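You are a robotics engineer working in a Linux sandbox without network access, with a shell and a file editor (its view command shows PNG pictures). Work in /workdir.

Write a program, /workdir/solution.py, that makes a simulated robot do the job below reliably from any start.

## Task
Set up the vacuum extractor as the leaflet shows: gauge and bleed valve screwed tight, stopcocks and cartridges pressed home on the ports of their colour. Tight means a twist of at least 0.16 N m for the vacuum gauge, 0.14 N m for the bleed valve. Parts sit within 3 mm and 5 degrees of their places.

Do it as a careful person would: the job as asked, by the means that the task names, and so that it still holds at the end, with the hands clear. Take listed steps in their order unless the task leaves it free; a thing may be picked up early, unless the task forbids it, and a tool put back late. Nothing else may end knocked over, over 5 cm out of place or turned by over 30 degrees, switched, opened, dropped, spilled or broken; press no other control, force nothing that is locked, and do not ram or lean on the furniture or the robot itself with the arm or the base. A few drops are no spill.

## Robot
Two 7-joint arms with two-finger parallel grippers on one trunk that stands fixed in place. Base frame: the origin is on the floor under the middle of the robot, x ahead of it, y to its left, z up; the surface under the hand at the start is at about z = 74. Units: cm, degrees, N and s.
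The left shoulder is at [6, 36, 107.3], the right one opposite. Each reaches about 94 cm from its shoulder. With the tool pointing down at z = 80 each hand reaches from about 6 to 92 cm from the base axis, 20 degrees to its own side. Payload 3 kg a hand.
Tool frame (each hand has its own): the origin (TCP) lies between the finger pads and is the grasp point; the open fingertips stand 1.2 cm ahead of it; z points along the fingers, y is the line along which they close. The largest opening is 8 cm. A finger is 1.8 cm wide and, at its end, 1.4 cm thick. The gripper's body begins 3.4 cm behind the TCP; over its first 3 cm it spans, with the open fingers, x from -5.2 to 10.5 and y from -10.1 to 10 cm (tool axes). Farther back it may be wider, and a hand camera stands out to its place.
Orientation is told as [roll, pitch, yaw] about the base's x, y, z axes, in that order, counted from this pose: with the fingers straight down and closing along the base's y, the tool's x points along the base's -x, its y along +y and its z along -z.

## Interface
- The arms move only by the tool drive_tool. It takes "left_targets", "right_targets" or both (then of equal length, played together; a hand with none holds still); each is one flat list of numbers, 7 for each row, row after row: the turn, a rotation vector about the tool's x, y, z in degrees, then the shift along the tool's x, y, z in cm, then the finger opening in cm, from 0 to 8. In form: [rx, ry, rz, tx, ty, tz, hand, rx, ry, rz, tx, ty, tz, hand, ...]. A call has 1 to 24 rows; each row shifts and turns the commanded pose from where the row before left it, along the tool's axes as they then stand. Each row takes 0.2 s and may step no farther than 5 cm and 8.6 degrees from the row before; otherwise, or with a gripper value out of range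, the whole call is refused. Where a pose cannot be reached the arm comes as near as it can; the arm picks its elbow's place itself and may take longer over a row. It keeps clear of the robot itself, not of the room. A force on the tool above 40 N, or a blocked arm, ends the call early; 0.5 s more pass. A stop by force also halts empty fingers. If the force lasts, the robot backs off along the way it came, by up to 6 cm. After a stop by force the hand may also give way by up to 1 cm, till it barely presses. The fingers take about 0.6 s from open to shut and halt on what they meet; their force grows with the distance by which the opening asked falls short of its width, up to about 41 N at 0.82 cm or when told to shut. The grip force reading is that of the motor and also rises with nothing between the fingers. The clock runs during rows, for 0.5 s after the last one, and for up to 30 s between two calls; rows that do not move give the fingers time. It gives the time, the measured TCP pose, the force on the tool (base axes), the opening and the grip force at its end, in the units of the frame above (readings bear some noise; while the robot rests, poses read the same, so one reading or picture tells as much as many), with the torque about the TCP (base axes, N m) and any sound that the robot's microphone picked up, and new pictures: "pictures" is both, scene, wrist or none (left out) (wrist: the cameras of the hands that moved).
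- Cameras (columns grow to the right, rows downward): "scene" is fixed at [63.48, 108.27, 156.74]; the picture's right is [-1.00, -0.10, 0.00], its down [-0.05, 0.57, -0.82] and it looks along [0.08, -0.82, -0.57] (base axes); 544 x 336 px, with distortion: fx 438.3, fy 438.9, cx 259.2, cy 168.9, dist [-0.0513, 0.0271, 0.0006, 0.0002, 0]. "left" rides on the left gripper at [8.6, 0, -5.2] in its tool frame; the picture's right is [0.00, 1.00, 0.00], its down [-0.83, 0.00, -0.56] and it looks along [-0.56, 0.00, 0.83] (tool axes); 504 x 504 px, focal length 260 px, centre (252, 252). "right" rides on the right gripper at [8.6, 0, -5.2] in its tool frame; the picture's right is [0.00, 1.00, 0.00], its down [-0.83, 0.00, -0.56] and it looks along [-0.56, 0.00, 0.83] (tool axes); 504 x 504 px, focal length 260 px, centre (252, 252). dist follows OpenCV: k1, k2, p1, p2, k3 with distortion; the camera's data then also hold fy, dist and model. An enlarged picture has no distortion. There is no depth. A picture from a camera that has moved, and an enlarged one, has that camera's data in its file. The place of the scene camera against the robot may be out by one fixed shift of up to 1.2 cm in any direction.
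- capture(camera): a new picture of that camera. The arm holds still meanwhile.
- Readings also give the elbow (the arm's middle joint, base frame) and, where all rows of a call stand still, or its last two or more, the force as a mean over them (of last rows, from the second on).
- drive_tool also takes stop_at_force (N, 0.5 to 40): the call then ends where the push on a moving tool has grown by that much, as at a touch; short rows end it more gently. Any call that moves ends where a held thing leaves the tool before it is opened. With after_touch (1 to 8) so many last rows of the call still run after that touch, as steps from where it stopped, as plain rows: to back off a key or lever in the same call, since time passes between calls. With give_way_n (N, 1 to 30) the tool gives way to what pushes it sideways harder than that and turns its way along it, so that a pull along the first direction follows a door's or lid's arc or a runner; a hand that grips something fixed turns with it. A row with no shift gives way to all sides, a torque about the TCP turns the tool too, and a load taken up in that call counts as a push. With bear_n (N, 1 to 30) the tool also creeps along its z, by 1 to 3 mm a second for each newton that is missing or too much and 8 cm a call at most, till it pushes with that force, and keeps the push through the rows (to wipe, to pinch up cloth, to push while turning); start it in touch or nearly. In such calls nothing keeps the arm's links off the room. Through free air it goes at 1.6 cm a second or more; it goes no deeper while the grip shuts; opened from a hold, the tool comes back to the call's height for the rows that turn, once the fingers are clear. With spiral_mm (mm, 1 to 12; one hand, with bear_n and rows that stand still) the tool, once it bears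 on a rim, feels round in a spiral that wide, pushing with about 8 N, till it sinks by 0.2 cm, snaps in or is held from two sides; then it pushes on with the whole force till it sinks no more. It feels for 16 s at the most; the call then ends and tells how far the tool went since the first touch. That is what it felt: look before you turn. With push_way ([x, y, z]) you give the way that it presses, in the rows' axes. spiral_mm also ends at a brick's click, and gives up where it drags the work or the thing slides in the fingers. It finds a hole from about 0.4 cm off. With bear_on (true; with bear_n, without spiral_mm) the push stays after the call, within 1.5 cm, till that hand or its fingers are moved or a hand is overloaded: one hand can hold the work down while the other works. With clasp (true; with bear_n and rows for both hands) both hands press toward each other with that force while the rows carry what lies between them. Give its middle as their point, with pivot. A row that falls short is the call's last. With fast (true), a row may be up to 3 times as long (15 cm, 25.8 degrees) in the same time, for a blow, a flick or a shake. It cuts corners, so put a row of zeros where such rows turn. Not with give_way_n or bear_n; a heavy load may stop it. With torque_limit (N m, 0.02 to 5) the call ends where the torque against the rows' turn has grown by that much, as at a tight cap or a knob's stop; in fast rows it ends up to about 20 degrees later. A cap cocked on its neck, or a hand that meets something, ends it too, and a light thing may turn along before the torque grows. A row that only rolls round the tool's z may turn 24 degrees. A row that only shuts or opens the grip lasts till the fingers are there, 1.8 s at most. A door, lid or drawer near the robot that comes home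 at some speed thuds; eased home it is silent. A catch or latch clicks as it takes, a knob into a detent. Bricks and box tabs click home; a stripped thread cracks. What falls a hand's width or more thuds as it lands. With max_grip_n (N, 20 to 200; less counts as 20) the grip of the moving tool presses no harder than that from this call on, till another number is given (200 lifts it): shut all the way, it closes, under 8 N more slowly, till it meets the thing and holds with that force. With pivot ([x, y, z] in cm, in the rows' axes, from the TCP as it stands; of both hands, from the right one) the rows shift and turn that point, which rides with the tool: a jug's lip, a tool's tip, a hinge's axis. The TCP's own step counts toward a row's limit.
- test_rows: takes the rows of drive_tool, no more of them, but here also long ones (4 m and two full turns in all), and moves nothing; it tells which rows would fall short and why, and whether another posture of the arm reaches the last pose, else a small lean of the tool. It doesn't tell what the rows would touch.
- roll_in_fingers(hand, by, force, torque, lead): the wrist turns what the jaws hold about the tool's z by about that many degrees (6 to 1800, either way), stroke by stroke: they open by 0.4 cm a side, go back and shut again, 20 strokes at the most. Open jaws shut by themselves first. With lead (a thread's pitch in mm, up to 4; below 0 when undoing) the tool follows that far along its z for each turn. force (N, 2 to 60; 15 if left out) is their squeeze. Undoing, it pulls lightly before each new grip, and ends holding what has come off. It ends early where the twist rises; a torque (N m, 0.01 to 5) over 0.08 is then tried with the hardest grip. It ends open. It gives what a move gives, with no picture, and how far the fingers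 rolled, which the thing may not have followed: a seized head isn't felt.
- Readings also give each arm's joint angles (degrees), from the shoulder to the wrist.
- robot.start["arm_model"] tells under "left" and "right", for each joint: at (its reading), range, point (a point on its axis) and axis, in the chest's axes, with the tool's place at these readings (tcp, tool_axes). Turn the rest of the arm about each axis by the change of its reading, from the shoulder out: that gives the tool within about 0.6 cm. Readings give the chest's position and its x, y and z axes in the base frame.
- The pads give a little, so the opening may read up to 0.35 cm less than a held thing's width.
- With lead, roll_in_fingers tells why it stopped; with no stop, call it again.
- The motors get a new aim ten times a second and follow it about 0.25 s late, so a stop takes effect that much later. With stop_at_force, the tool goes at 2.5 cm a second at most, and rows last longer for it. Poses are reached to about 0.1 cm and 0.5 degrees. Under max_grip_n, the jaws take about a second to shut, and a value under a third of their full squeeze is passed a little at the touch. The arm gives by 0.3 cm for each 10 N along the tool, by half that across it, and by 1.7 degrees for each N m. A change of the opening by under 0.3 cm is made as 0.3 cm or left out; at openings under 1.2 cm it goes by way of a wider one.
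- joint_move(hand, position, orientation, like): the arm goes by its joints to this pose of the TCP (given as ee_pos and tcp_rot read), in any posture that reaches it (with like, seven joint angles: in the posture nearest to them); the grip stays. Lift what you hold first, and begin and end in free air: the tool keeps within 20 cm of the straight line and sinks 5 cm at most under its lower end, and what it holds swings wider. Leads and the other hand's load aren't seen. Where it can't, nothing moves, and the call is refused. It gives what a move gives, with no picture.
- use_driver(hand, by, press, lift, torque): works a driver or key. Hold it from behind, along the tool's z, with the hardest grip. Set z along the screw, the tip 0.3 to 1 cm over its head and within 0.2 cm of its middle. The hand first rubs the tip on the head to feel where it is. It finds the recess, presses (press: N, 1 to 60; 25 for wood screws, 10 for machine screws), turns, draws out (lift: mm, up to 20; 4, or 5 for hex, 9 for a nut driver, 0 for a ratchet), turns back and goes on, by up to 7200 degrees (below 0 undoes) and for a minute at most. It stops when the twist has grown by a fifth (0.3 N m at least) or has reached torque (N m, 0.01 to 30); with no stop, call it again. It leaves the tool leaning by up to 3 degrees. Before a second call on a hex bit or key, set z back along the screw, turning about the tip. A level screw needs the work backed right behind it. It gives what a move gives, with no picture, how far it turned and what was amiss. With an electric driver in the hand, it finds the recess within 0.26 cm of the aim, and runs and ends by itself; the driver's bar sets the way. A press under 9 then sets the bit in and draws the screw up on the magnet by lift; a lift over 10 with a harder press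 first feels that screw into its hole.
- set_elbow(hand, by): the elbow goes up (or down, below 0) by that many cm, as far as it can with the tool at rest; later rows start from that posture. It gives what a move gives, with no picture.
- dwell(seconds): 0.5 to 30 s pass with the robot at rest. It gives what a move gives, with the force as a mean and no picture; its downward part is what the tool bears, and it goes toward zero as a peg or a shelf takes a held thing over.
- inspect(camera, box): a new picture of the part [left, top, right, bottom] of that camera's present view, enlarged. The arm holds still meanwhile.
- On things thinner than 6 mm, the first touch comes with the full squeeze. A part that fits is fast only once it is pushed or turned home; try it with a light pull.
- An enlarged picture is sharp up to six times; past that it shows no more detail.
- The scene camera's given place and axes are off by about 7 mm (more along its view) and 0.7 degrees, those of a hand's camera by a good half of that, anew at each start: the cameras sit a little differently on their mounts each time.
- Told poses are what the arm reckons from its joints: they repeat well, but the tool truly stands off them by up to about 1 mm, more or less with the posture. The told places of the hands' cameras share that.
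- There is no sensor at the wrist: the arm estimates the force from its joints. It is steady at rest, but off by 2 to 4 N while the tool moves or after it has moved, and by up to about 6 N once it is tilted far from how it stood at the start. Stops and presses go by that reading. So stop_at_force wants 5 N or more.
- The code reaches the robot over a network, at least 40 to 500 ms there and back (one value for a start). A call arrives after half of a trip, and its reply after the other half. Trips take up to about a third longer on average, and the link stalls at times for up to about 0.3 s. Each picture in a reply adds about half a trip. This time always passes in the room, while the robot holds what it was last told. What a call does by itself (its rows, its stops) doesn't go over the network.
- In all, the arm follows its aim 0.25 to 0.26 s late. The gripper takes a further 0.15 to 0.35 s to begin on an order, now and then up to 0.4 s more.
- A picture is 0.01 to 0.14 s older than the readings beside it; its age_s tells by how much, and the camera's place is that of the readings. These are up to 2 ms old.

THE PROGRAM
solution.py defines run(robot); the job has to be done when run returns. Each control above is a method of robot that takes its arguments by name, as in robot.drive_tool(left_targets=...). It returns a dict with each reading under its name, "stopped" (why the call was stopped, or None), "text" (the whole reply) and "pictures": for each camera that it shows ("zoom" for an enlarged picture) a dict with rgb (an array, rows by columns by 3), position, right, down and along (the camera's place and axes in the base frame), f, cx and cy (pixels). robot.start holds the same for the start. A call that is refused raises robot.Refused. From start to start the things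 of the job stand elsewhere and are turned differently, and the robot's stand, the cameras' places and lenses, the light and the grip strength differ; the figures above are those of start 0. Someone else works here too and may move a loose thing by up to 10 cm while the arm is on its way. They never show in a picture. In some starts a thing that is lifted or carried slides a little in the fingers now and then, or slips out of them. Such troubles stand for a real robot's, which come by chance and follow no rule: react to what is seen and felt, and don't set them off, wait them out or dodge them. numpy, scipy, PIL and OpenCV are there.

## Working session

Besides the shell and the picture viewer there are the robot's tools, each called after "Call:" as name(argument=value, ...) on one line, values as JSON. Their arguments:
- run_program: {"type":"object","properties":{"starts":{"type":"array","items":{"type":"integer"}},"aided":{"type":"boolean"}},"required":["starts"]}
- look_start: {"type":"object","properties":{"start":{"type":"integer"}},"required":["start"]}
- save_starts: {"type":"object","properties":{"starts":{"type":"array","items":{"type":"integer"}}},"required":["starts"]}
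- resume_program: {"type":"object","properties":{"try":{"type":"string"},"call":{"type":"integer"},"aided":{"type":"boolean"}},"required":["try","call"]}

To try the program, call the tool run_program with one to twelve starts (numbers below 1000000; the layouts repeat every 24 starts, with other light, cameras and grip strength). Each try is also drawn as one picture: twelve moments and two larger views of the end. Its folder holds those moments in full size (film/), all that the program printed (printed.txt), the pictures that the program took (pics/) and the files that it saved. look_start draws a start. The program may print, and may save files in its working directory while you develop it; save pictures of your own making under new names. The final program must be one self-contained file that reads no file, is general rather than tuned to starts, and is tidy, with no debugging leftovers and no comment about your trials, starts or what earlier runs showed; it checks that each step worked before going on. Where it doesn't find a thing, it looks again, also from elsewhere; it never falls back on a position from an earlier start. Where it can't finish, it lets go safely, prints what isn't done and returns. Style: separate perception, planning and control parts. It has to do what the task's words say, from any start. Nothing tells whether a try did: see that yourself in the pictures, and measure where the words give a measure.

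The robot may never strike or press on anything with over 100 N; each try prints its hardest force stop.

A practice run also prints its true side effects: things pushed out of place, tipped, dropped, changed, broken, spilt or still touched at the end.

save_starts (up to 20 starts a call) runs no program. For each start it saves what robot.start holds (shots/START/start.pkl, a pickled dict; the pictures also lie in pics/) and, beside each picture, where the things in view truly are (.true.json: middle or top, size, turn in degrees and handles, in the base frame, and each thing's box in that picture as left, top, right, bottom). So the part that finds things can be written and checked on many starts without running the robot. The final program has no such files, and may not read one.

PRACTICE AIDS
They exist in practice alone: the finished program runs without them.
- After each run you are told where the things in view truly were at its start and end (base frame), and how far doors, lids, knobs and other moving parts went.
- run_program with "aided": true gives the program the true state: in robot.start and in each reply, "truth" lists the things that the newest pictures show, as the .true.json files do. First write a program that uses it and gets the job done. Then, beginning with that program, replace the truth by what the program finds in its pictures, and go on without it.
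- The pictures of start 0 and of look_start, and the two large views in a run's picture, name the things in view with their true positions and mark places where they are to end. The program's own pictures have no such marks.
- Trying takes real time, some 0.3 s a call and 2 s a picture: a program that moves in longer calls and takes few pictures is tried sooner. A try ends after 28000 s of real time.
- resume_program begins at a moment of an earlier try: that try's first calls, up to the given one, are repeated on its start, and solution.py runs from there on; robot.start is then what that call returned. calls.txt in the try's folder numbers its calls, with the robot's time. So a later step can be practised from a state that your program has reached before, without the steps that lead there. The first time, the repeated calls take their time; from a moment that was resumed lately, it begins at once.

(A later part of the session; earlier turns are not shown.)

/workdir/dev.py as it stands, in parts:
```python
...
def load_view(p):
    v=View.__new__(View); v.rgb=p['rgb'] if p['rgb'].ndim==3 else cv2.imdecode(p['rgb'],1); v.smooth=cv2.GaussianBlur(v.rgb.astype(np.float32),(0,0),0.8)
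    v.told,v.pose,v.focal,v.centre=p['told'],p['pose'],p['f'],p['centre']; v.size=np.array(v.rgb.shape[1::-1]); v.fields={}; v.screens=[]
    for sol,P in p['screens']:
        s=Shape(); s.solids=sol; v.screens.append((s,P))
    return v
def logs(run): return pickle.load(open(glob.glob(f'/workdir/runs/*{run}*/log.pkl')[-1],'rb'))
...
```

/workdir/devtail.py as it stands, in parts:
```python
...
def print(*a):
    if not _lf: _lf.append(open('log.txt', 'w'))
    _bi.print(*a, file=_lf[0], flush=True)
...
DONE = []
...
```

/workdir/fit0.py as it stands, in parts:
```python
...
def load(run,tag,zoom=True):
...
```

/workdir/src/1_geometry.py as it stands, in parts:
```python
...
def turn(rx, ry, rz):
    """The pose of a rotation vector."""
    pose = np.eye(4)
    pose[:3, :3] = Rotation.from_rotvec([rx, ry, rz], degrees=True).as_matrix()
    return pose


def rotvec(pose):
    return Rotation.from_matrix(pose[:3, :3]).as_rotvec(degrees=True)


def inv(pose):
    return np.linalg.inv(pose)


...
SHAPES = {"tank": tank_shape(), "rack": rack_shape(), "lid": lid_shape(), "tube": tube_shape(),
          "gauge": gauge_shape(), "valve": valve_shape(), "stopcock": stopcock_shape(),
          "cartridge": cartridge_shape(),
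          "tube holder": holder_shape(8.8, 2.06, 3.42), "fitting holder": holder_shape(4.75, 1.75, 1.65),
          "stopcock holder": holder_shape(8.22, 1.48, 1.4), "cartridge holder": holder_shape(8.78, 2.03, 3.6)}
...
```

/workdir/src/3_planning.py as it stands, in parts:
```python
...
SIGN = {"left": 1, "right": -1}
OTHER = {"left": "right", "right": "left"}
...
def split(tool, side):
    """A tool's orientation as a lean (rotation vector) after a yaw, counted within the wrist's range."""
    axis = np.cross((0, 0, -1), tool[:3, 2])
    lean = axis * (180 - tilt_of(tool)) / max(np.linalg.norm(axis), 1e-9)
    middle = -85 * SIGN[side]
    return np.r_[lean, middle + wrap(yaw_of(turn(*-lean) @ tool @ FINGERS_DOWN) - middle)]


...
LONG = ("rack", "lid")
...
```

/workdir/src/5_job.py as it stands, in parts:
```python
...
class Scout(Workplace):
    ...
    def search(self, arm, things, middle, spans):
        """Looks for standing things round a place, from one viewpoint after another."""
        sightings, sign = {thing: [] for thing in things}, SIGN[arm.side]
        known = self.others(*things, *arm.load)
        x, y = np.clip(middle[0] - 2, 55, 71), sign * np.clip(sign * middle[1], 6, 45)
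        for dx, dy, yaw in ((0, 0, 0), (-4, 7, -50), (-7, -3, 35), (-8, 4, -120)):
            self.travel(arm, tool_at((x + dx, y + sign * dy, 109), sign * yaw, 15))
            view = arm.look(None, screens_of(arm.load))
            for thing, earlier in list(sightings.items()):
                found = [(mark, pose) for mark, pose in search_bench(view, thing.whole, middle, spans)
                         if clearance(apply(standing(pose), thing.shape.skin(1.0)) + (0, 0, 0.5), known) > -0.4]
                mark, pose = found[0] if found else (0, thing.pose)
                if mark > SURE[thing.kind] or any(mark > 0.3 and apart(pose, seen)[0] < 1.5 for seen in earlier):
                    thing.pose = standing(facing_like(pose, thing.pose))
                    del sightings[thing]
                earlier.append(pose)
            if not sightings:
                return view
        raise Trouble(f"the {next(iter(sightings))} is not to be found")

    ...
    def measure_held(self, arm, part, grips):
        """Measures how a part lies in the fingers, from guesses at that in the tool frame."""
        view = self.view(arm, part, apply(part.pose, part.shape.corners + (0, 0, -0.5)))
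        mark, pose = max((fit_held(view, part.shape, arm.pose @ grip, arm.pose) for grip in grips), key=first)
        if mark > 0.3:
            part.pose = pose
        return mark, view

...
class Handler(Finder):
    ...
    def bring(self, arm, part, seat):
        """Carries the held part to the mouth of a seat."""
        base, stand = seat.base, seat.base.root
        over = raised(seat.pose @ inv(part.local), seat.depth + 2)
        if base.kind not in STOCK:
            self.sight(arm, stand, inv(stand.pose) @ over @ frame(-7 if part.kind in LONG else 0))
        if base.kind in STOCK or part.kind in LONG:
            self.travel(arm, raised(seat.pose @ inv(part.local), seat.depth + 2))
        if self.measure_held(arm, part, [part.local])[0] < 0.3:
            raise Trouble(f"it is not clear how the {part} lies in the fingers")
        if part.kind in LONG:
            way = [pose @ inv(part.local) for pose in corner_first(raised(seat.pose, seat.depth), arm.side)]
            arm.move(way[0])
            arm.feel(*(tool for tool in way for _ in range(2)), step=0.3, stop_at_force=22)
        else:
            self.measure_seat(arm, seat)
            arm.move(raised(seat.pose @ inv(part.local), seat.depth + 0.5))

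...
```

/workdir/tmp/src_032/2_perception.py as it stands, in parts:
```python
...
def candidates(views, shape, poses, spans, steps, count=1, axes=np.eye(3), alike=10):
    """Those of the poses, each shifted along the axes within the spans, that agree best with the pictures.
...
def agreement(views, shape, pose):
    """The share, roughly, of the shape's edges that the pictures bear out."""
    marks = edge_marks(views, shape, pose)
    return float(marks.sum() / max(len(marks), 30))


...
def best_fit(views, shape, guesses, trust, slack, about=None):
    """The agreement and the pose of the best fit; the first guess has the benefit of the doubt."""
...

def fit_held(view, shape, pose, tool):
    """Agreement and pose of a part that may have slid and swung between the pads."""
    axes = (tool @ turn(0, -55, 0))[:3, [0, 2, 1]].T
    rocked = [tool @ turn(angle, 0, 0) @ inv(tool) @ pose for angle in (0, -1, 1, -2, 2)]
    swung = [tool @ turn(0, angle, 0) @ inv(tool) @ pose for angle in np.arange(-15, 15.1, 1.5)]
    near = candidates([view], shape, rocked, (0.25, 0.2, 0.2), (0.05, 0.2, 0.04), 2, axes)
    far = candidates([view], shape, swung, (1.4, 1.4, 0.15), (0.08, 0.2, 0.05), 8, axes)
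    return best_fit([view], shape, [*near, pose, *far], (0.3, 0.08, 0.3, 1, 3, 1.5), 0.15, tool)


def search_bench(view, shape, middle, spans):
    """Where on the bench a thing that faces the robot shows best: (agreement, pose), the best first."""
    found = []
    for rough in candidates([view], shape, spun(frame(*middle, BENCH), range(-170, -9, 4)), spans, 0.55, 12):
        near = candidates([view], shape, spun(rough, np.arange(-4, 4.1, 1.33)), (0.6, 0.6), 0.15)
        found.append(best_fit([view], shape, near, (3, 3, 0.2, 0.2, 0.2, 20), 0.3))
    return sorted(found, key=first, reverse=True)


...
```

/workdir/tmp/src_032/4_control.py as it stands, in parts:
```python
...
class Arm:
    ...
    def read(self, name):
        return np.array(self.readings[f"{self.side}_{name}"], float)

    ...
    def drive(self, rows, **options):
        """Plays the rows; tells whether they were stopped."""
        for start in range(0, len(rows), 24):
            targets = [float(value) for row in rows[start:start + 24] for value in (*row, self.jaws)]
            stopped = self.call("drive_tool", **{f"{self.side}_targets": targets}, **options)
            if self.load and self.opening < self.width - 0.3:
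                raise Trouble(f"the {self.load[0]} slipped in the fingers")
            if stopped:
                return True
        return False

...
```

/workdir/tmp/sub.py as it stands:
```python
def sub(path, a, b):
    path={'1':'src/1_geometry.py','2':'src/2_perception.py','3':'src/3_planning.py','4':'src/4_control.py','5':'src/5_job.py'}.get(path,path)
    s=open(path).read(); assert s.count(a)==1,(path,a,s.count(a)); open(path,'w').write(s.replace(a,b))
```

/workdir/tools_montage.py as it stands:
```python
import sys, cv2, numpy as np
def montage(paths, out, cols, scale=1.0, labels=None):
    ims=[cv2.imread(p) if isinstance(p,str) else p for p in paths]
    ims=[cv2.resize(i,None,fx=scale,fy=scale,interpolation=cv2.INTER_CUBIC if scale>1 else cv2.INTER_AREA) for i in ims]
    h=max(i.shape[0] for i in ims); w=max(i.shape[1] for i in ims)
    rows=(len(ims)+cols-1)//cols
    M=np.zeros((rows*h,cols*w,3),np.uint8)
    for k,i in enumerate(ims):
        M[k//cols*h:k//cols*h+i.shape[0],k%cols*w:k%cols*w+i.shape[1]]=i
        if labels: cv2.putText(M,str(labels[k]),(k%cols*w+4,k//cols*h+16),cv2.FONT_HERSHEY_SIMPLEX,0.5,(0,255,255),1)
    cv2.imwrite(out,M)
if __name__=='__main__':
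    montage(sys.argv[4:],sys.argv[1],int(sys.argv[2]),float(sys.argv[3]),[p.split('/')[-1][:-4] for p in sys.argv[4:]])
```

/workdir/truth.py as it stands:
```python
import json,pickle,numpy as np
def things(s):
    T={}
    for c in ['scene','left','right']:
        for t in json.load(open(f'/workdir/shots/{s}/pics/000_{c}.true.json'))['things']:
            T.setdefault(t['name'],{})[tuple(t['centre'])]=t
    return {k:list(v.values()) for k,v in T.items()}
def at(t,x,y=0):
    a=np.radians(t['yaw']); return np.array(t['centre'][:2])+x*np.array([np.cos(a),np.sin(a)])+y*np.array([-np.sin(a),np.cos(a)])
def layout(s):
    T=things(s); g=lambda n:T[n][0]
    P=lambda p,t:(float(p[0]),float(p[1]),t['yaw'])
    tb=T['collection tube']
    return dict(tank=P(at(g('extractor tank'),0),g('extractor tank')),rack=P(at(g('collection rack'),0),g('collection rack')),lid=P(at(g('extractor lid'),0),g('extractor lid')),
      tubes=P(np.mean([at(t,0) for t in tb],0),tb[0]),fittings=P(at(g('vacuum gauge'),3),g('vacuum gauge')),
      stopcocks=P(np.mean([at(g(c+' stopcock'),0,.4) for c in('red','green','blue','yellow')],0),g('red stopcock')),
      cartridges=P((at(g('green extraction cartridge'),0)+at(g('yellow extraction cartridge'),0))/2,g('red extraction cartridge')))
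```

View /workdir/tmp/m.png

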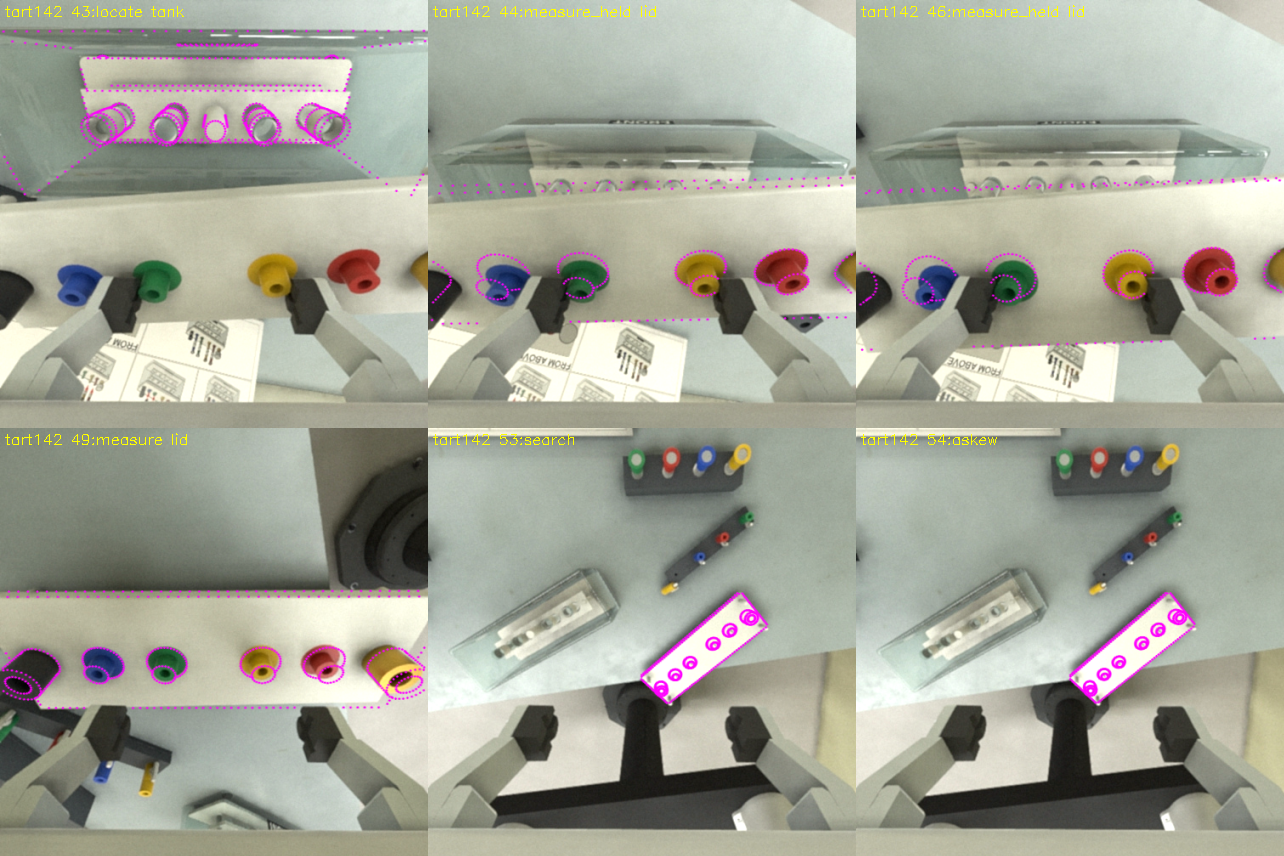

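```bash
cd /workdir && for d in runs/*; do f=$d/log.txt; [ -f $f ] || f=$d/printed.txt; if grep -q "FORCED\|^DROP\|^MODE" $f; then continue; fi; n=$(grep -c "^== " $f); [ $n -lt 8 ] && continue; e=$(grep -E "slipped in the fingers" $f | grep -v Trouble | sed 's/ slipped in the fingers//; s/the //' | tr '\n' ','); s=$(grep -E "measure_held" $f | python -c "
import sys,re
o=[]
for l in sys.stdin:
    m=re.search(r'measure_held (.*?) (-?[\d.]+) \(.*change \[(.*?)\] rot \[(.*?)\]',l)
    if m:
        c=[abs(float(x)) for x in m[3].split()]; r=[abs(float(x)) for x in m[4].split()]
        if max(c)>0.3 or max(r[:2])>2.2 or float(m[2])<0.4: o.append('%s(%s)'%(m[1].split()[-1],m[2]))
print(' '.join(o[:6]))"); ok=$(grep -c "^DONE" $f); echo "$(basename $d) ok=$ok drops: $e | slides: $s"; done | grep -v "drops:  | slides: $" ; ls runs | wc -l
```

```text
017_start0 ok=0 drops:  | slides: lid(0.83)
020_start25 ok=1 drops:  | slides: tube(0.39) stopcock(0.35)
020_start31 ok=1 drops:  | slides: tube(0.56) tube(0.78) tube(0.42) tube(0.49) tube(0.49)
020_start32 ok=0 drops:  | slides: rack(0.87)
020_start35 ok=1 drops:  | slides: cartridge(0.39) cartridge(0.46) cartridge(0.81)
020_start37 ok=1 drops:  | slides: rack(0.82) cartridge(0.79)
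020_start38 ok=1 drops:  | slides: tube(0.46) tube(0.57) tube(0.57) tube(0.89)
020_start40 ok=1 drops:  | slides: tube(0.52) tube(0.74)
020_start41 ok=0 drops:  | slides: stopcock(0.57) cartridge(0.79) cartridge(0.71) cartridge(0.65) cartridge(0.65) cartridge(0.60)
020_start43 ok=0 drops:  | slides: rack(0.85) cartridge(0.80) cartridge(0.75) cartridge(0.65) cartridge(0.58) cartridge(0.63)
023_start55 ok=1 drops: blue stopcock, | slides: stopcock(0.58) stopcock(0.59) stopcock(0.60) stopcock(0.60)
023_start56 ok=1 drops:  | slides: stopcock(0.87) stopcock(0.71) stopcock(0.58)
023_start62 ok=1 drops:  | slides: stopcock(0.87)
023_start67 ok=1 drops: tank, | slides: stopcock(0.77)
023_start70 ok=1 drops:  | slides: stopcock(0.76)
032_start132 ok=1 drops:  | slides: lid(0.77) stopcock(0.76)
032_start134 ok=1 drops:  | slides: rack(0.85) stopcock(0.78)
032_start141 ok=1 drops:  | slides: valve(0.56)
037_start142 ok=0 drops: lid, | slides: lid(0.31) lid(0.36)
037_start143 ok=1 drops:  | slides: valve(0.47)
037_start144 ok=1 drops: red stopcock, | slides: lid(0.80) stopcock(0.87) stopcock(0.61) stopcock(0.61)
037_start152 ok=1 drops:  | slides: stopcock(0.61)
128
```

```bash
cd /workdir && grep -h "measure_held \(lid\|rack\)" runs/03[27]*/log.txt runs/023*/log.txt | sed -E 's/\(.*\) change//' | awk '{ $1=""; print }' | python -c "
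import sys,re
for l in sys.stdin:
    m=re.search(r'measure_held (.*?) (-?[\d.]+) \[(.*?)\] rot \[(.*?)\]',l)
    c=[abs(float(x)) for x in m[3].split()]; r=[abs(float(x)) for x in m[4].split()]
    if max(c)>0.2 or max(r)>1 or float(m[2])<0.68: print(l.strip())
"; cat > tmp/t_held.py <<'E'
from dev import *
L=logs('037_start142')
for i in (44,46):
    p=L[i]; v=load_view(p); tool=p['tool']; S=SHAPES['lid']; P=L[44]['before']; g=inv(L[44]['tool'])@P; P=tool@g
    t=time.time()
    poses=[tool@turn(a,b,c)@inv(tool)@P for a in range(-9,10,3) for b in range(-24,25,4) for c in range(-9,10,3)]
    axes=(tool@turn(0,-55,0))[:3,[0,2,1]].T
    C=candidates([v],S,poses,(1.2,1.2,.2),(.15,.3,.2),6,axes,4)
    for c in C:
        m,Q=best_fit([v],S,[c],(.5,.1,.5,4,4,4),.2,tool); d=inv(tool)@Q@inv(P)@tool
        print(i,round(m,2),d[:3,3].round(2),rotvec(d).round(1))
    print(time.time()-t)
E
OMP_NUM_THREADS=1 python -c "exec(open('tmp/t_held.py').read())"
```

```text
measure_held lid 0.77 [-0.03 0.03 0.44] rot [-0.06 -0.22 0.08]
measure_held rack 0.85 [0.05 0.07 0.53] rot [-0.06 0.13 0.88]
measure_held lid 0.64 [-0.01 0.06 -0. ] rot [ 0.1 -0.33 -0.04]
measure_held lid 0.31 [0.25 0.07 0.59] rot [ 0.4 -2.44 -0.73]
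measure_held lid 0.36 [-1.11 -0.05 -0.32] rot [ 0.1 -16.43 -0.78]
measure_held lid 0.80 [0. 0.02 0.51] rot [ 0.03 -0.41 -0.54]
measure_held lid 0.75 [-0.01 -0.05 0.26] rot [-0.21 -0.09 0.05]
44 0.75 [0.06 0.11 0.64] [-0.  -0.1 -4. ]
44 0.57 [0.1  0.12 0.62] [-0.2 -6.4 -4.1]
44 0.48 [0.32 0.16 0.47] [ 2.  -0.1 -1.2]
44 0.48 [0.16 0.07 0.46] [-1.8  3.1 -5.2]
44 0.38 [-0.22  0.21  0.71] [ 0.1 -1.8 -5.9]
44 0.45 [-0.35  0.08  0.93] [ 1.6 -0.9 -1.4]
8.60873007774353
46 0.75 [0.21 0.07 0.67] [ -0.9 -18.1  -4.8]
46 0.76 [0.22 0.05 0.66] [ -1.  -18.1  -5. ]
46 0.76 [0.21 0.07 0.66] [ -0.8 -17.6  -4.8]
46 0.59 [0.08 0.03 0.7 ] [ -1.8 -12.7  -5.6]
46 0.53 [0.18 0.17 0.82] [  1.6 -23.4  -3.4]
46 0.49 [0.13 0.12 0.71] [  1.8 -16.8  -3.8]
8.312919855117798
```

```bash
cd /workdir && python - <<'E'
exec(open('tmp/sub.py').read())
s=open('src/2_perception.py').read()
a=s.index('def fit_held('); b=s.index('def search_bench(')
s=s[:a]+'''def fit_held(view, shape, pose, tool):
    """Agreement and pose of a part that may have slid, swung and turned between the pads."""
    def guesses(angles, spans, steps, count, alike=10):
        poses = [tool @ turn(*rotation) @ inv(tool) @ pose for rotation in itertools.product(*angles)]
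        return candidates([view], shape, poses, spans, steps, count, (tool @ turn(0, -55, 0))[:3, [0, 2, 1]].T, alike)

    rocked = guesses(((0, -1, 1, -2, 2), (0,), (0,)), (0.25, 0.2, 0.2), (0.05, 0.2, 0.04), 2)
    swung = guesses(((0,), np.arange(-15, 15.1, 1.5), (0,)), (1.4, 1.4, 0.15), (0.08, 0.2, 0.05), 8)
    best = best_fit([view], shape, [*rocked, pose, *swung], (0.3, 0.08, 0.3, 1, 3, 1.5), 0.15, tool)
    if best[0] > 0.65:
        return best
    turned = guesses(((0, -3, 3), range(-24, 25, 4), range(-12, 13, 2)), (1.2, 1.2, 0.15), 0.15, 6, 4)
    other = best_fit([view], shape, turned, (0.3, 0.08, 0.3, 2, 3, 3), 0.15, tool)
    return other if other[0] > best[0] + 0.12 else best


'''+s[b:]
open('src/2_perception.py','w').write(s)
sub('5','''        if self.measure_held(arm, part, [part.local])[0] < 0.3:''','''        if self.measure_held(arm, part, [part.local])[0] < (0.5 if part.kind in LONG else 0.3):''')
sub('5','''        sightings, sign = {thing: [] for thing in things}, SIGN[arm.side]
''','''        if any(part.kind in LONG for part in arm.load):
            arm = self.arms[OTHER[arm.side]]
        sightings, sign = {thing: [] for thing in things}, SIGN[arm.side]
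''')
E
cat > tmp/t_held.py <<'E'
from dev import *
L=logs('037_start142')
for i in (44,46):
    p=L[i]; v=load_view(p); tool=p['tool']; S=SHAPES['lid']; P=L[44]['before']; g=inv(L[44]['tool'])@P; P=tool@g
    t=time.time(); m,Q=fit_held(v,S,P,tool); d=inv(tool)@Q@inv(P)@tool
    print(i,round(m,2),d[:3,3].round(2),rotvec(d).round(1),time.time()-t)
# all earlier held pictures with a low mark: does the wide search change them?
n=0
for f in sorted(glob.glob('runs/03[127]*/log.pkl')):
    for i,p in enumerate(pickle.load(open(f,'rb'))):
        if p['tag'].startswith('measure_held'):
            v=load_view(p); S=SHAPES[p['tag'].split()[-1]]; m0=agreement([v],S,p['poses'][0])
            if m0<0.62 and n<40:
                n+=1; t=time.time(); m,Q=fit_held(v,S,p['poses'][0],p['tool']); d=inv(p['tool'])@Q@inv(p['poses'][0])@p['tool']
                print(f[5:17],i,p['tag'][13:],'%.2f -> %.2f'%(m0,m),(Q-p['poses'][0])[:3,3].round(2),rotvec(d).round(0),'%.0fs'%(time.time()-t))
E
OMP_NUM_THREADS=1 python -c "exec(open('tmp/t_held.py').read())"
```

```text
44 0.75 [0.06 0.11 0.64] [-0.  -0.1 -4. ] 8.794685125350952
46 0.76 [0.22 0.06 0.66] [ -0.9 -18.1  -4.9] 8.382064819335938
031_start120 101 gauge 0.34 -> 0.32 [-0.01 -0.09 -0.09] [ 1.  0. -0.] 4s
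031_start120 102 gauge -0.02 -> 0.38 [ 1.    1.83 -0.32] [-0. 13.  0.] 4s
031_start120 103 gauge -0.00 -> 0.43 [ 0.93  1.68 -0.27] [-0. 10.  0.] 4s
031_start120 104 gauge 0.22 -> 0.41 [ 0.09  0.16 -0.01] [ 0.  0. -0.] 4s
031_start120 129 gauge 0.10 -> 0.23 [-0.15  0.13 -0.93] [-0.  2. -0.] 4s
031_start120 130 gauge 0.26 -> 0.52 [-0.33  0.68  0.38] [-1. 19.  1.] 4s
031_start120 132 gauge 0.09 -> 0.41 [ 0.18  0.88 -0.01] [-0.  8.  0.] 3s
031_start120 134 gauge 0.05 -> 0.34 [ 0.6   0.62 -0.27] [ 0.  4. -0.] 3s
031_start125 45 valve 0.51 -> 0.52 [ 0. -0. -0.] [ 0.  0. -0.] 4s
031_start125 46 valve 0.42 -> 0.42 [ 0.01  0.01 -0.  ] [-0. -0.  0.] 4s
031_start126 42 valve 0.57 -> 0.58 [-0.03  0.    0.03] [ 0.  0. -0.] 4s
031_start126 47 valve 0.61 -> 0.57 [ 0.   -0.02  0.26] [ 0.  3. -0.] 4s
031_start126 48 valve 0.58 -> 0.55 [-0.02  0.03 -0.  ] [-0.  1.  0.] 4s
031_start126 56 valve 0.60 -> 0.60 [-0.01  0.01  0.01] [ 0. -0. -0.] 4s
031_start128 57 valve 0.61 -> 0.57 [-0.01  0.01  0.01] [-1. -0.  0.] 3s
031_start128 65 valve 0.54 -> 0.54 [-0.01 -0.    0.04] [-0. -0.  0.] 3s
031_start128 76 valve 0.60 -> 0.60 [-0.  0.  0.] [ 0.  0. -0.] 3s
031_start129 32 gauge 0.36 -> 0.62 [-0.12 -0.01  0.06] [ 0.  0. -0.] 3s
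032_start130 53 valve 0.59 -> 0.59 [0. 0. 0.] [-0.  0.  0.] 3s
032_start132 53 valve 0.60 -> 0.60 [ 0. -0. -0.] [ 0.  0. -0.] 3s
032_start134 54 valve 0.55 -> 0.55 [ 0.  0. -0.] [-0.  0.  0.] 3s
032_start135 20 tube 0.59 -> 0.59 [-0.  0.  0.] [ 0. -0. -0.] 3s
032_start135 55 valve 0.51 -> 0.51 [-0.  0.  0.] [ 0. -0. -0.] 3s
032_start136 53 valve 0.51 -> 0.51 [ 0.  0. -0.] [-0.  0.  0.] 4s
032_start137 53 valve 0.60 -> 0.60 [-0.01  0.01  0.01] [-0. -0.  0.] 4s
032_start138 54 valve 0.61 -> 0.61 [-0.  0.  0.] [ 0.  0. -0.] 4s
032_start138 73 green stopcock 0.58 -> 0.59 [-0. -0.  0.] [-0. -0. -0.] 4s
032_start139 53 valve 0.54 -> 0.54 [ 0.  0. -0.] [-0.  0.  0.] 4s
032_start140 19 tube 0.61 -> 0.61 [-0.   -0.   -0.01] [0. 0. 0.] 4s
032_start140 54 valve 0.46 -> 0.48 [0. 0. 0.] [-0. -0. -0.] 4s
032_start140 67 yellow stopcock 0.58 -> 0.57 [-0.  0.  0.] [-0. -0.  0.] 4s
032_start141 53 valve 0.55 -> 0.55 [-0.  0.  0.] [0. 0. 0.] 3s
037_start142 44 lid 0.31 -> 0.75 [ 0.17  0.1  -0.05] [-0.  2. -3.] 7s
037_start142 46 lid 0.36 -> 0.76 [ 0.28  0.29 -0.16] [-1.  1. -4.] 9s
037_start143 54 valve 0.46 -> 0.46 [0. 0. 0.] [-0.  0. -0.] 3s
037_start144 31 tube 0.59 -> 0.59 [-0. -0.  0.] [ 0. -0. -0.] 4s
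037_start144 54 valve 0.50 -> 0.49 [-0.    0.01  0.01] [-0. -0. -0.] 4s
037_start144 72 red stopcock 0.60 -> 0.66 [-0.04  0.06 -0.26] [ 0. -8.  1.] 1s
037_start144 73 red stopcock 0.60 -> 0.57 [-0.01 -0.01  0.  ] [-1. -0. -0.] 5s
037_start145 54 valve 0.60 -> 0.60 [-0.  0.  0.] [0. 0. 0.] 4s
```

```bash
cd /workdir && ls && wc -l src/*.py && cat src/1_geometry.py
```

```text
_e.py
_t.py
_v.py
body.py
dev.py
devtail.py
exp.sh
fit0.py
lib0.py
m_all.py
m_all2.py
m_hand.py
m_lid.py
m_rack.py
m_side.py
pick.py
pics
refine.py
rep.sh
rep2.sh
runs
shots
show.py
solution.py
src
st2py.py
start0
sub.py
t1.py
t_find.py
t_held.py
t_held2.py
t_mc.py
t_mcplot.py
t_plan.py
t_plan2.py
t_pose.py
t_search.py
t_spin.py
t_tank.py
tmp
tools_montage.py
truth.py
  468 src/1_geometry.py
  439 src/2_perception.py
  412 src/3_planning.py
  104 src/4_control.py
  605 src/5_job.py
 2028 total
"""Sets up the vacuum extractor in the leaflet's order.

Steps: tank, rack, four tubes, lid, gauge and bleed valve, stopcocks, cartridges.
Sections: geometry, models, perception, planning, control, job.
Units are cm, degrees, N and N m; a pose is a 4 x 4 matrix in the base frame.
"""
import itertools
from collections import namedtuple
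from contextlib import suppress
from functools import cached_property, lru_cache
from operator import itemgetter

import cv2
import numpy as np
from scipy.spatial.transform import Rotation


class Trouble(Exception):
    """A step did not go as it should."""


class Moved(Trouble):
    """A thing has been found at another place, so what was planned for it no longer holds."""


class Impasse(Trouble):
    """Nothing is left to try."""


first = itemgetter(0)


# ======================================================================
# Geometry
# ======================================================================

def frame(x=0.0, y=0.0, z=0.0, yaw=0.0):
    pose = turn(0, 0, yaw)
    pose[:3, 3] = x, y, z
    return pose


def turn(rx, ry, rz):
    """The pose of a rotation vector."""
    pose = np.eye(4)
    pose[:3, :3] = Rotation.from_rotvec([rx, ry, rz], degrees=True).as_matrix()
    return pose


def rotvec(pose):
    return Rotation.from_matrix(pose[:3, :3]).as_rotvec(degrees=True)


def inv(pose):
    return np.linalg.inv(pose)


def apply(pose, points):
    return np.asarray(points, float) @ pose[:3, :3].T + pose[:3, 3]


def moved(pose, shift):
    """The pose shifted along the base axes."""
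    return frame(*shift) @ pose


def raised(pose, height):
    return moved(pose, (0, 0, height))


def yaw_of(pose):
    return bearing(pose[:, 0])


def tilt_of(pose):
    return float(np.degrees(np.arccos(np.clip(pose[2, 2], -1, 1))))


def upright(pose):
    return frame(*pose[:3, 3], yaw_of(pose))


def bearing(vector):
    return float(np.degrees(np.arctan2(vector[1], vector[0])))


def wrap(angle):
    return (angle + 180) % 360 - 180


def facing_like(pose, other):
    """The pose, turned end for end if it then faces more like the other."""
    return pose @ turn(0, 0, 180) if abs(wrap(yaw_of(pose) - yaw_of(other))) > 90 else pose


def level_distance(a, b):
    return float(np.linalg.norm((a - b)[:2, 3]))


def apart(a, b):
    """Distance and angle between two poses."""
    step = inv(a) @ b
    return float(np.linalg.norm(step[:3, 3])), float(np.linalg.norm(rotvec(step)))


FINGERS_DOWN = np.diag([-1.0, 1.0, -1.0, 1.0])


def tool_at(point, yaw=0.0, pitch=0.0):
    """A tool pose; with a pitch above 0 the fingers lean toward the camera's side."""
    return frame(*point, yaw) @ turn(0, pitch, 0) @ FINGERS_DOWN


# ======================================================================
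# Models of the things
# ======================================================================

class Shape:
    """A rigid thing in its own frame: the edges it shows and the room it takes."""

    def __init__(self):
        self.points = np.zeros((0, 3))
        self.tangents = np.zeros((0, 3))
        self.pillars = []
        self.domes = []
        self.solids = []
        self.lever = None

    def _edge(self, points, tangents):
        self.points = np.vstack([self.points, points])
        self.tangents = np.vstack([self.tangents, tangents])
        return self

    def ring(self, x, y, z, radius, count=24):
        angle = np.linspace(0, 2 * np.pi, count, endpoint=False)
        cos, sin, zero = np.cos(angle), np.sin(angle), np.zeros(count)
        return self._edge(np.c_[x + radius * cos, y + radius * sin, z + zero], np.c_[-sin, cos, zero])

    def line(self, start, end, spacing=0.5):
        start, span = np.array(start, float), np.subtract(end, start)
        length = np.linalg.norm(span)
        count = max(2, round(length / spacing))
        share = (np.arange(count)[:, None] + 0.5) / count
        return self._edge(start + share * span, np.tile(span / length, (count, 1)))

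    def rectangle(self, half_x, half_y, z, corner=0.2):
        for side in (-1, 1):
            self.line((corner - half_x, side * half_y, z), (half_x - corner, side * half_y, z))
            self.line((side * half_x, corner - half_y, z), (side * half_x, half_y - corner, z), 0.35)
        return self

    def pillar(self, x, y, radius, z0, z1):
        """The outline of an upright cylinder, which depends on where it is seen from."""
        self.pillars.append((x, y, radius, z0, z1))
        return self

    def dome(self, x, y, z, radius, side):
        """The outline of a ball's upper (side 1) or lower (side -1) half."""
        self.domes.append((x, y, z, radius, side))
        return self

    def cylinder(self, x, y, radius, z0, z1, opaque=True):
        self.solids.append((True, np.array([x, y, (z0 + z1) / 2]),
                            np.array([radius, radius, (z1 - z0) / 2]), opaque))
        return self

    def box(self, low, high, opaque=True):
        self.solids.append((False, np.add(low, high) / 2, np.abs(np.subtract(high, low)) / 2, opaque))
        return self

    def joined(self, parts):
        """A new shape: this one with upright parts, given as (shape, (x, y, z))."""
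        whole = Shape()
        for shape, (x, y, z) in [(self, (0, 0, 0)), *parts]:
            whole._edge(shape.points + (x, y, z), shape.tangents)
            whole.pillars += [(px + x, py + y, r, z0 + z, z1 + z) for px, py, r, z0, z1 in shape.pillars]
            whole.solids += [(kind, mid + (x, y, z), half, opaque) for kind, mid, half, opaque in shape.solids]
        return whole

    def edges(self, eye):
        """Points and tangents of the edges that the thing itself does not hide from the eye."""
        seen = Shape()._edge(self.points, self.tangents)
        for x, y, radius, z0, z1 in self.pillars:
            distance = np.hypot(eye[0] - x, eye[1] - y)
            if distance > 1.5 * radius:
                for angle in np.arctan2(eye[1] - y, eye[0] - x) + np.arccos(radius / distance) * np.array([-1, 1]):
                    px, py = x + radius * np.cos(angle), y + radius * np.sin(angle)
                    seen.line((px, py, z0), (px, py, z1), 0.15 if z1 - z0 < 3 else 0.3)
        for *middle, radius, side in self.domes:
            ray = eye - middle
            across = np.array([-ray[1], ray[0], 0]) + 1e-9
            axes = np.array([across, np.cross(ray, across), ray])
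            axes /= np.linalg.norm(axes, axis=1, keepdims=True)
            rim = Shape().ring(0, 0, radius ** 2 / np.linalg.norm(ray), radius, 32 if radius > 0.5 else 16)
            points, tangents = rim.points @ axes, rim.tangents @ axes
            half = side * points[:, 2] > 0
            seen._edge(middle + points[half], tangents[half])
        shown = ~self.hides(seen.points, eye, -0.03)
        return seen.points[shown], seen.tangents[shown]

    def hides(self, points, eye, margin):
        """Which of the points lie behind the opaque solids, grown by the margin."""
        ray = eye - points
        ray[np.abs(ray) < 1e-9] = 1e-9
        hidden = np.zeros(len(points), bool)
        for is_round, middle, half, opaque in self.solids:
            if not opaque:
                continue
            start, size = points - middle, half + margin
            low, high = (-size - start) / ray, (size - start) / ray
            enter, leave = np.minimum(low, high).max(1), np.maximum(low, high).min(1)
            if is_round:
                a, b = (ray[:, :2] ** 2).sum(1), (ray[:, :2] * start[:, :2]).sum(1)
                root = np.sqrt(np.maximum(b * b - a * ((start[:, :2] ** 2).sum(1) - size[0] ** 2), 0))
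                enter, leave = np.maximum(enter, (-b - root) / a), np.minimum(leave, (root - b) / a)
            hidden |= np.maximum(enter, 0) < np.minimum(leave, 1)
        return hidden

    @cached_property
    def bounds(self):
        middles, halves = (np.array([solid[k] for solid in self.solids]) for k in (1, 2))
        return (middles - halves).min(0), (middles + halves).max(0)

    @property
    def height(self):
        return self.bounds[1][2]

    @cached_property
    def corners(self):
        return np.array(list(itertools.product(*zip(*self.bounds))))

    def distance(self, points, from_above=False):
        """The least distance of the points from the solids; below 0 inside them and, from above, under them."""
        least = np.inf
        for is_round, middle, half, _ in self.solids:
            out = np.abs(points - middle) - half
            if from_above:
                out[:, 2] = points[:, 2] - middle[2] - half[2]
            if is_round:
                out = np.c_[np.linalg.norm((points - middle)[:, :2], axis=1) - half[0], out[:, 2]]
            gap = np.linalg.norm(np.maximum(out, 0), axis=1) + np.minimum(out.max(1), 0)
            least = min(least, gap.min())
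        return least

    def skin(self, spacing=0.5):
        """Points spread over the surface of the solids."""
        skin = []
        for is_round, middle, half, _ in self.solids:
            axes = [np.linspace(-h, h, int(np.ceil(2 * h / spacing)) + 1) for h in half]
            grid = np.stack(np.meshgrid(*axes), -1).reshape(-1, 3)
            grid = grid[np.isclose(np.abs(grid), half).any(1)]
            if is_round:
                grid[:, :2] /= np.maximum(np.linalg.norm(grid[:, :2], axis=1) / half[0], 1)[:, None]
            skin.append(middle + grid)
        return np.vstack(skin)


BENCH = 74.0
# The free part of the bench lies between its front edge and the leaflet.
FRONT, BACK = 52.0, 94.0
# Where a hand's camera sits on its tool.
MOUNT = frame(8.6, 0, -5.2) @ turn(0, -34.1, 0) @ turn(0, 0, 90)
# Long things lie along their own x and face their own -y; z = 0 is their foot.
PORTS = (-6.6, -2.8, 2.8, 6.6)
BOSSES = {"gauge": -10.4, "valve": 10.4}
SLOTS = (-6.75, -2.25, 2.25, 6.75)
COLOURS = ("red", "yellow", "green", "blue")
TANK_RIM = 11.7
TANK_FLOOR = 1.0
RACK_BASE = 0.4
RACK_SHELF = 6.0
LID_UNDERSIDE = 2.4
LID_TOP = 3.4
SOCKET_TOP = 4.4
BOSS_TOP = 5.2
STOPCOCK_FOOT = 3.65
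CARTRIDGE_FOOT = 6.25
STEM = 1.05
# The width of each thing where it is gripped, and the opening with which the fingers pass over it.
WIDTH = {"tank": 0.6, "rack": 1.4, "lid": 6.9, "tube": 1.6, "gauge": 4.0, "valve": 2.6, "stopcock": 1.2,
         "cartridge": 1.55}
OPENING = {"tank": 2.4, "rack": 2.5, "lid": 7.9, "tube": 2.5, "gauge": 5.0, "valve": 3.6, "stopcock": 2.1,
           "cartridge": 3.0}


def feet_shape():
    """The tank's feet, which show more sharply than its glass."""
    shape = Shape()
    for x, y in itertools.product((-10, 10), (-2.8, 2.8)):
        shape.ring(x, y, 0.1, 0.795, 32)
    return shape


def tank_shape():
    shape = feet_shape().rectangle(12.15, 4.16, 11.57)
    for x, y in itertools.product((-1, 1), repeat=2):
        shape.line((12.1 * x, 4.1 * y, 0.5), (12.1 * x, 4.1 * y, 11), 1.0)
    for side in (-1, 1):
        shape.line((-3, -4.2, 2.25 + 0.67 * side), (3, -4.2, 2.25 + 0.67 * side), 0.4)
        shape.line((3 * side, -4.2, 1.6), (3 * side, -4.2, 2.9), 0.3)
        shape.box((-12.2, 3.6 * side, 0), (12.2, 4.2 * side, TANK_RIM), False)
        shape.box((11.6 * side, -4.2, 0), (12.2 * side, 4.2, TANK_RIM), False)
    return shape.box((-12.2, -4.2, 0), (12.2, 4.2, TANK_FLOOR), False)


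def rack_shape():
    shape = Shape().rectangle(11.455, 3.47, 0.34, 0.6).box((-11.45, -3.47, 0), (11.45, 3.47, 0.34))
    for z in (1.79, RACK_SHELF):
        shape.rectangle(9.0, 1.6, z).box((-9, -1.6, z - 0.4), (9, 1.6, z))
        for x in PORTS:
            shape.ring(x, 0, z, 0.848)
    shape.ring(0, 0, 10.1, 0.55).pillar(0, 0, 0.7, 6.1, 9.9)
    return shape.cylinder(0, 0, 0.7, 0, 10.05)


def lid_shape():
    shape = Shape().rectangle(12.18, 4.195, 3.27).rectangle(12.18, 4.195, 2.55)
    shape.box((-12.18, -4.195, 2.55), (12.18, 4.195, 3.27))
    for x in PORTS:
        shape.ring(x, 0, 3.43, 1.187, 40).ring(x, 0, SOCKET_TOP, 0.652)
        shape.cylinder(x, 0, 0.65, LID_TOP, SOCKET_TOP)
    for x in BOSSES.values():
        shape.ring(x, 0, BOSS_TOP, 1.095, 32).ring(x, 0, BOSS_TOP, 0.62).ring(x, 0, LID_TOP, 1.1, 32)
        shape.pillar(x, 0, 1.095, LID_TOP, BOSS_TOP).cylinder(x, 0, 1.095, LID_TOP - 0.1, BOSS_TOP)
    for x, y in itertools.product((-11.1, 11.1), (-3.15, 3.15)):
        shape.cylinder(x, y, 0.4, 0, LID_UNDERSIDE)
    return shape


def tube_shape():
    shape = Shape().ring(0, 0, 7.34, 0.82, 32).ring(0, 0, 8.94, 0.82, 32).ring(0, 0, 9.66, 0.8)
    shape.pillar(0, 0, 0.82, 7.34, 8.94).pillar(0, 0, 0.8, 0.8, 7.3).dome(0, 0, 0.47, 0.8, -1)
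    return shape.cylinder(0, 0, 0.82, 7.34, 8.94).cylinder(0, 0, 0.8, 0, 9.7, False)


def gauge_shape():
    shape = Shape().ring(0, 0, 3.9, 1.8, 64).ring(0, 0, 3.87, 1.89, 40).pillar(0, 0, 1.99, 2.24, 3.65)
    shape.ring(0, 0, 2.06, 1.95, 40).ring(0, 0, 1.88, 1.78, 40).ring(0, 0, 1.07, 0.68)
    shape.pillar(0, 0, 0.49, 0.2, STEM).ring(0, 0, 0.09, 0.49).ring(0, 0, 0, 0.39, 16)
    shape.cylinder(0, 0, 1.96, 1.95, 3.75).cylinder(0, 0, 1.8, 1.88, 3.88)
    return shape.cylinder(0, 0, 0.7, STEM, 1.88).cylinder(0, 0, 0.48, 0, STEM)


def valve_shape():
    shape = Shape().ring(0, 0, 3.67, 1.22, 48).pillar(0, 0, 1.283, 2.15, 3.55).ring(0, 0, 2.13, 1.274, 32)
    shape.pillar(0, 0, 0.496, 0.2, STEM).ring(0, 0, 0.1, 0.5).ring(0, 0, 1.14, 0.8).pillar(0, 0, 0.79, 1.2, 2.0)
    return shape.cylinder(0, 0, 1.25, 2.05, 3.66).cylinder(0, 0, 0.8, STEM, 2.05).cylinder(0, 0, 0.49, 0, STEM)


def stopcock_shape():
    shape = Shape().ring(0, 0, 3.49, 0.622, 32).ring(0, 0, 3.49, 0.323, 16).ring(0, 0, 0.864, 0.622, 32)
    shape.pillar(0, 0, 0.62, 0.9, 3.4).ring(0, 0, 0.05, 0.177, 16).pillar(0, 0, 0.184, 0.1, 0.7)
    shape.cylinder(0, 0, 0.615, 0.8, 3.49).cylinder(0, 0, 0.18, 0, 0.8)
    shape.pillar(0, -1.2, 0.215, 1.07, 2.69).ring(0, -1.2, 2.69, 0.215, 16).ring(0, -1.2, 1.07, 0.215, 16)
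    shape.dome(0, -1.2, 2.59, 0.21, 1).dome(0, -1.2, 1.17, 0.21, -1)
    shape.lever = (0, -1.2, 1.9)
    return shape.cylinder(0, -1.2, 0.215, 1.07, 2.69).box((-0.28, -1.0, 1.4), (0.28, -0.5, 1.95))


def cartridge_shape():
    shape = Shape().ring(0, 0, 7.4, 1.046, 40).ring(0, 0, 7.4, 0.655).ring(0, 0, 7.21, 1.054, 32)
    shape.ring(0, 0, 4.82, 0.794, 32).ring(0, 0, 6.61, 0.804, 32).ring(0, 0, 1.17, 0.77).ring(0, 0, 0.06, 0.18, 16)
    shape.pillar(0, 0, 0.794, 4.82, 6.6).pillar(0, 0, 0.77, 1.2, 4.8).pillar(0, 0, 0.185, 0.1, 0.7)
    return shape.cylinder(0, 0, 0.77, 1.1, 7.2).cylinder(0, 0, 1.045, 7.2, 7.4).cylinder(0, 0, 0.18, 0, 1.1)


def holder_shape(half_x, half_y, height):
    shape = Shape().rectangle(half_x, half_y, height).rectangle(half_x, half_y, 0.02)
    return shape.box((-half_x, -half_y, -0.5), (half_x, half_y, height))


def hand_shape(opening):
    """The gripper in its tool frame."""
    shape = Shape().box((-1.9, -10, -6), (1.9, 10, -3.45)).box((-2.6, -10.2, -12), (2.6, 10.2, -6))
    shape.box((-5.2, -1.7, -8.5), (-2.5, 1.7, -4.5)).cylinder(0, 0, 4.6, -24, -11, False)
    shape.box((6.9, -1.5, -6.4), (10.5, 1.5, -4.2), False).box((2.6, -1.5, -8.5), (11.2, 1.5, -6.4), False)
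    for side in (-1, 1):
        for half_x, inner, outer, z0, z1 in ((0.9, 0, 1.42, -0.6, 1.17), (0.95, 0.85, 1.75, -1.1, -0.6),
                                             (1.0, 1.1, 2.15, -1.7, -1.1), (1.05, 1.05, 2.55, -3.45, -1.7)):
            shape.box((-half_x, side * (opening / 2 + inner), z0), (half_x, side * (opening / 2 + outer), z1))
    return shape


SHAPES = {"tank": tank_shape(), "rack": rack_shape(), "lid": lid_shape(), "tube": tube_shape(),
          "gauge": gauge_shape(), "valve": valve_shape(), "stopcock": stopcock_shape(),
          "cartridge": cartridge_shape(),
          "tube holder": holder_shape(8.8, 2.06, 3.42), "fitting holder": holder_shape(4.75, 1.75, 1.65),
          "stopcock holder": holder_shape(8.22, 1.48, 1.4), "cartridge holder": holder_shape(8.78, 2.03, 3.6)}

# What each holder is delivered with: kind, and the place of its foot.
STOCK = {"tube holder": [("tube", (x, 0, 0.5)) for x in SLOTS],
         "fitting holder": [("gauge", (-3, 0, 0.6)), ("valve", (3, 0, 0.6))],
         "stopcock holder": [("stopcock", (x, 0, 0.63)) for x in SLOTS],
         "cartridge holder": [("cartridge", (x, 0, 0.52)) for x in SLOTS]}
SLOT_RADIUS = {"tube holder": 0.87, "fitting holder": 0.55, "stopcock holder": 0.25, "cartridge holder": 0.83}


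class Thing:
    """A thing with its place; it rides with its carrier (a thing or an arm), if it has one."""

    def __init__(self, kind, pose, carrier=None):
        self.kind, self.shape, self.colour = kind, SHAPES[kind], None
        self.carrier, self.local, self.load = None, pose, []
        # The carrier it came on, the grips that failed on it, and whether it is missing, or snapped or screwed fast.
        self.home, self.bad_holds, self.lost, self.fast = carrier, [], False, False
        self.put(pose, carrier)

    def __str__(self):
        return f"{self.colour} {self.kind}" if self.colour else self.kind

    @property
    def pose(self):
        return self.local if self.carrier is None else self.carrier.pose @ self.local

    @pose.setter
    def pose(self, pose):
        self.local = pose if self.carrier is None else inv(self.carrier.pose) @ pose

    def put(self, pose, carrier):
        if self.carrier is not None:
            self.carrier.load.remove(self)
        if carrier is not None:
            carrier.load.append(self)
        self.carrier = carrier
        self.pose = pose

    def points(self, spacing=0.5):
        return apply(self.pose, self.shape.skin(spacing))

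    @property
    def root(self):
        """The thing that stands on the bench and bears this one."""
        return self.carrier.root if isinstance(self.carrier, Thing) else self

    @property
    def family(self):
        """The thing and all that rides with it."""
        return [self] + [thing for part in self.load for thing in part.family]

    @property
    def whole(self):
        """The shape with all that rides with it."""
        return self.shape.joined([(part.whole, part.local[:3, 3]) for part in self.load])


class Seat(namedtuple("Seat", "base spot depth push play")):
    """A place for a part's foot, at a spot in the frame of a base.

    The part goes down by the depth from the seat's mouth, under the push; no more than the play may then be left.
    """

    @property
    def pose(self):
        return self.base.pose @ self.spot


# The depth, push and play of each part's seat in the extractor.
ENTRY = {"rack": (TANK_RIM - TANK_FLOOR, 8, 0.25), "tube": (RACK_SHELF - RACK_BASE, 6, 0.3),
         "lid": (LID_UNDERSIDE, 10, 0.25), "gauge": (STEM, 6, 0.8), "valve": (STEM, 6, 0.7),
         "stopcock": (0.75, 8, 0.45), "cartridge": (0.9, 12, 0.72)}


def free_slots(part):
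    """The empty seats for a part in the holder that it came in."""
    holder = part.home
    stock = STOCK[holder.kind] if holder else ()
    return [Seat(holder, frame(x, y, z), holder.shape.height - z, 6, 0.25) for kind, (x, y, z) in stock
            if kind == part.kind and all(abs(other.local[0, 3] - x) > 1 for other in holder.load)]
```

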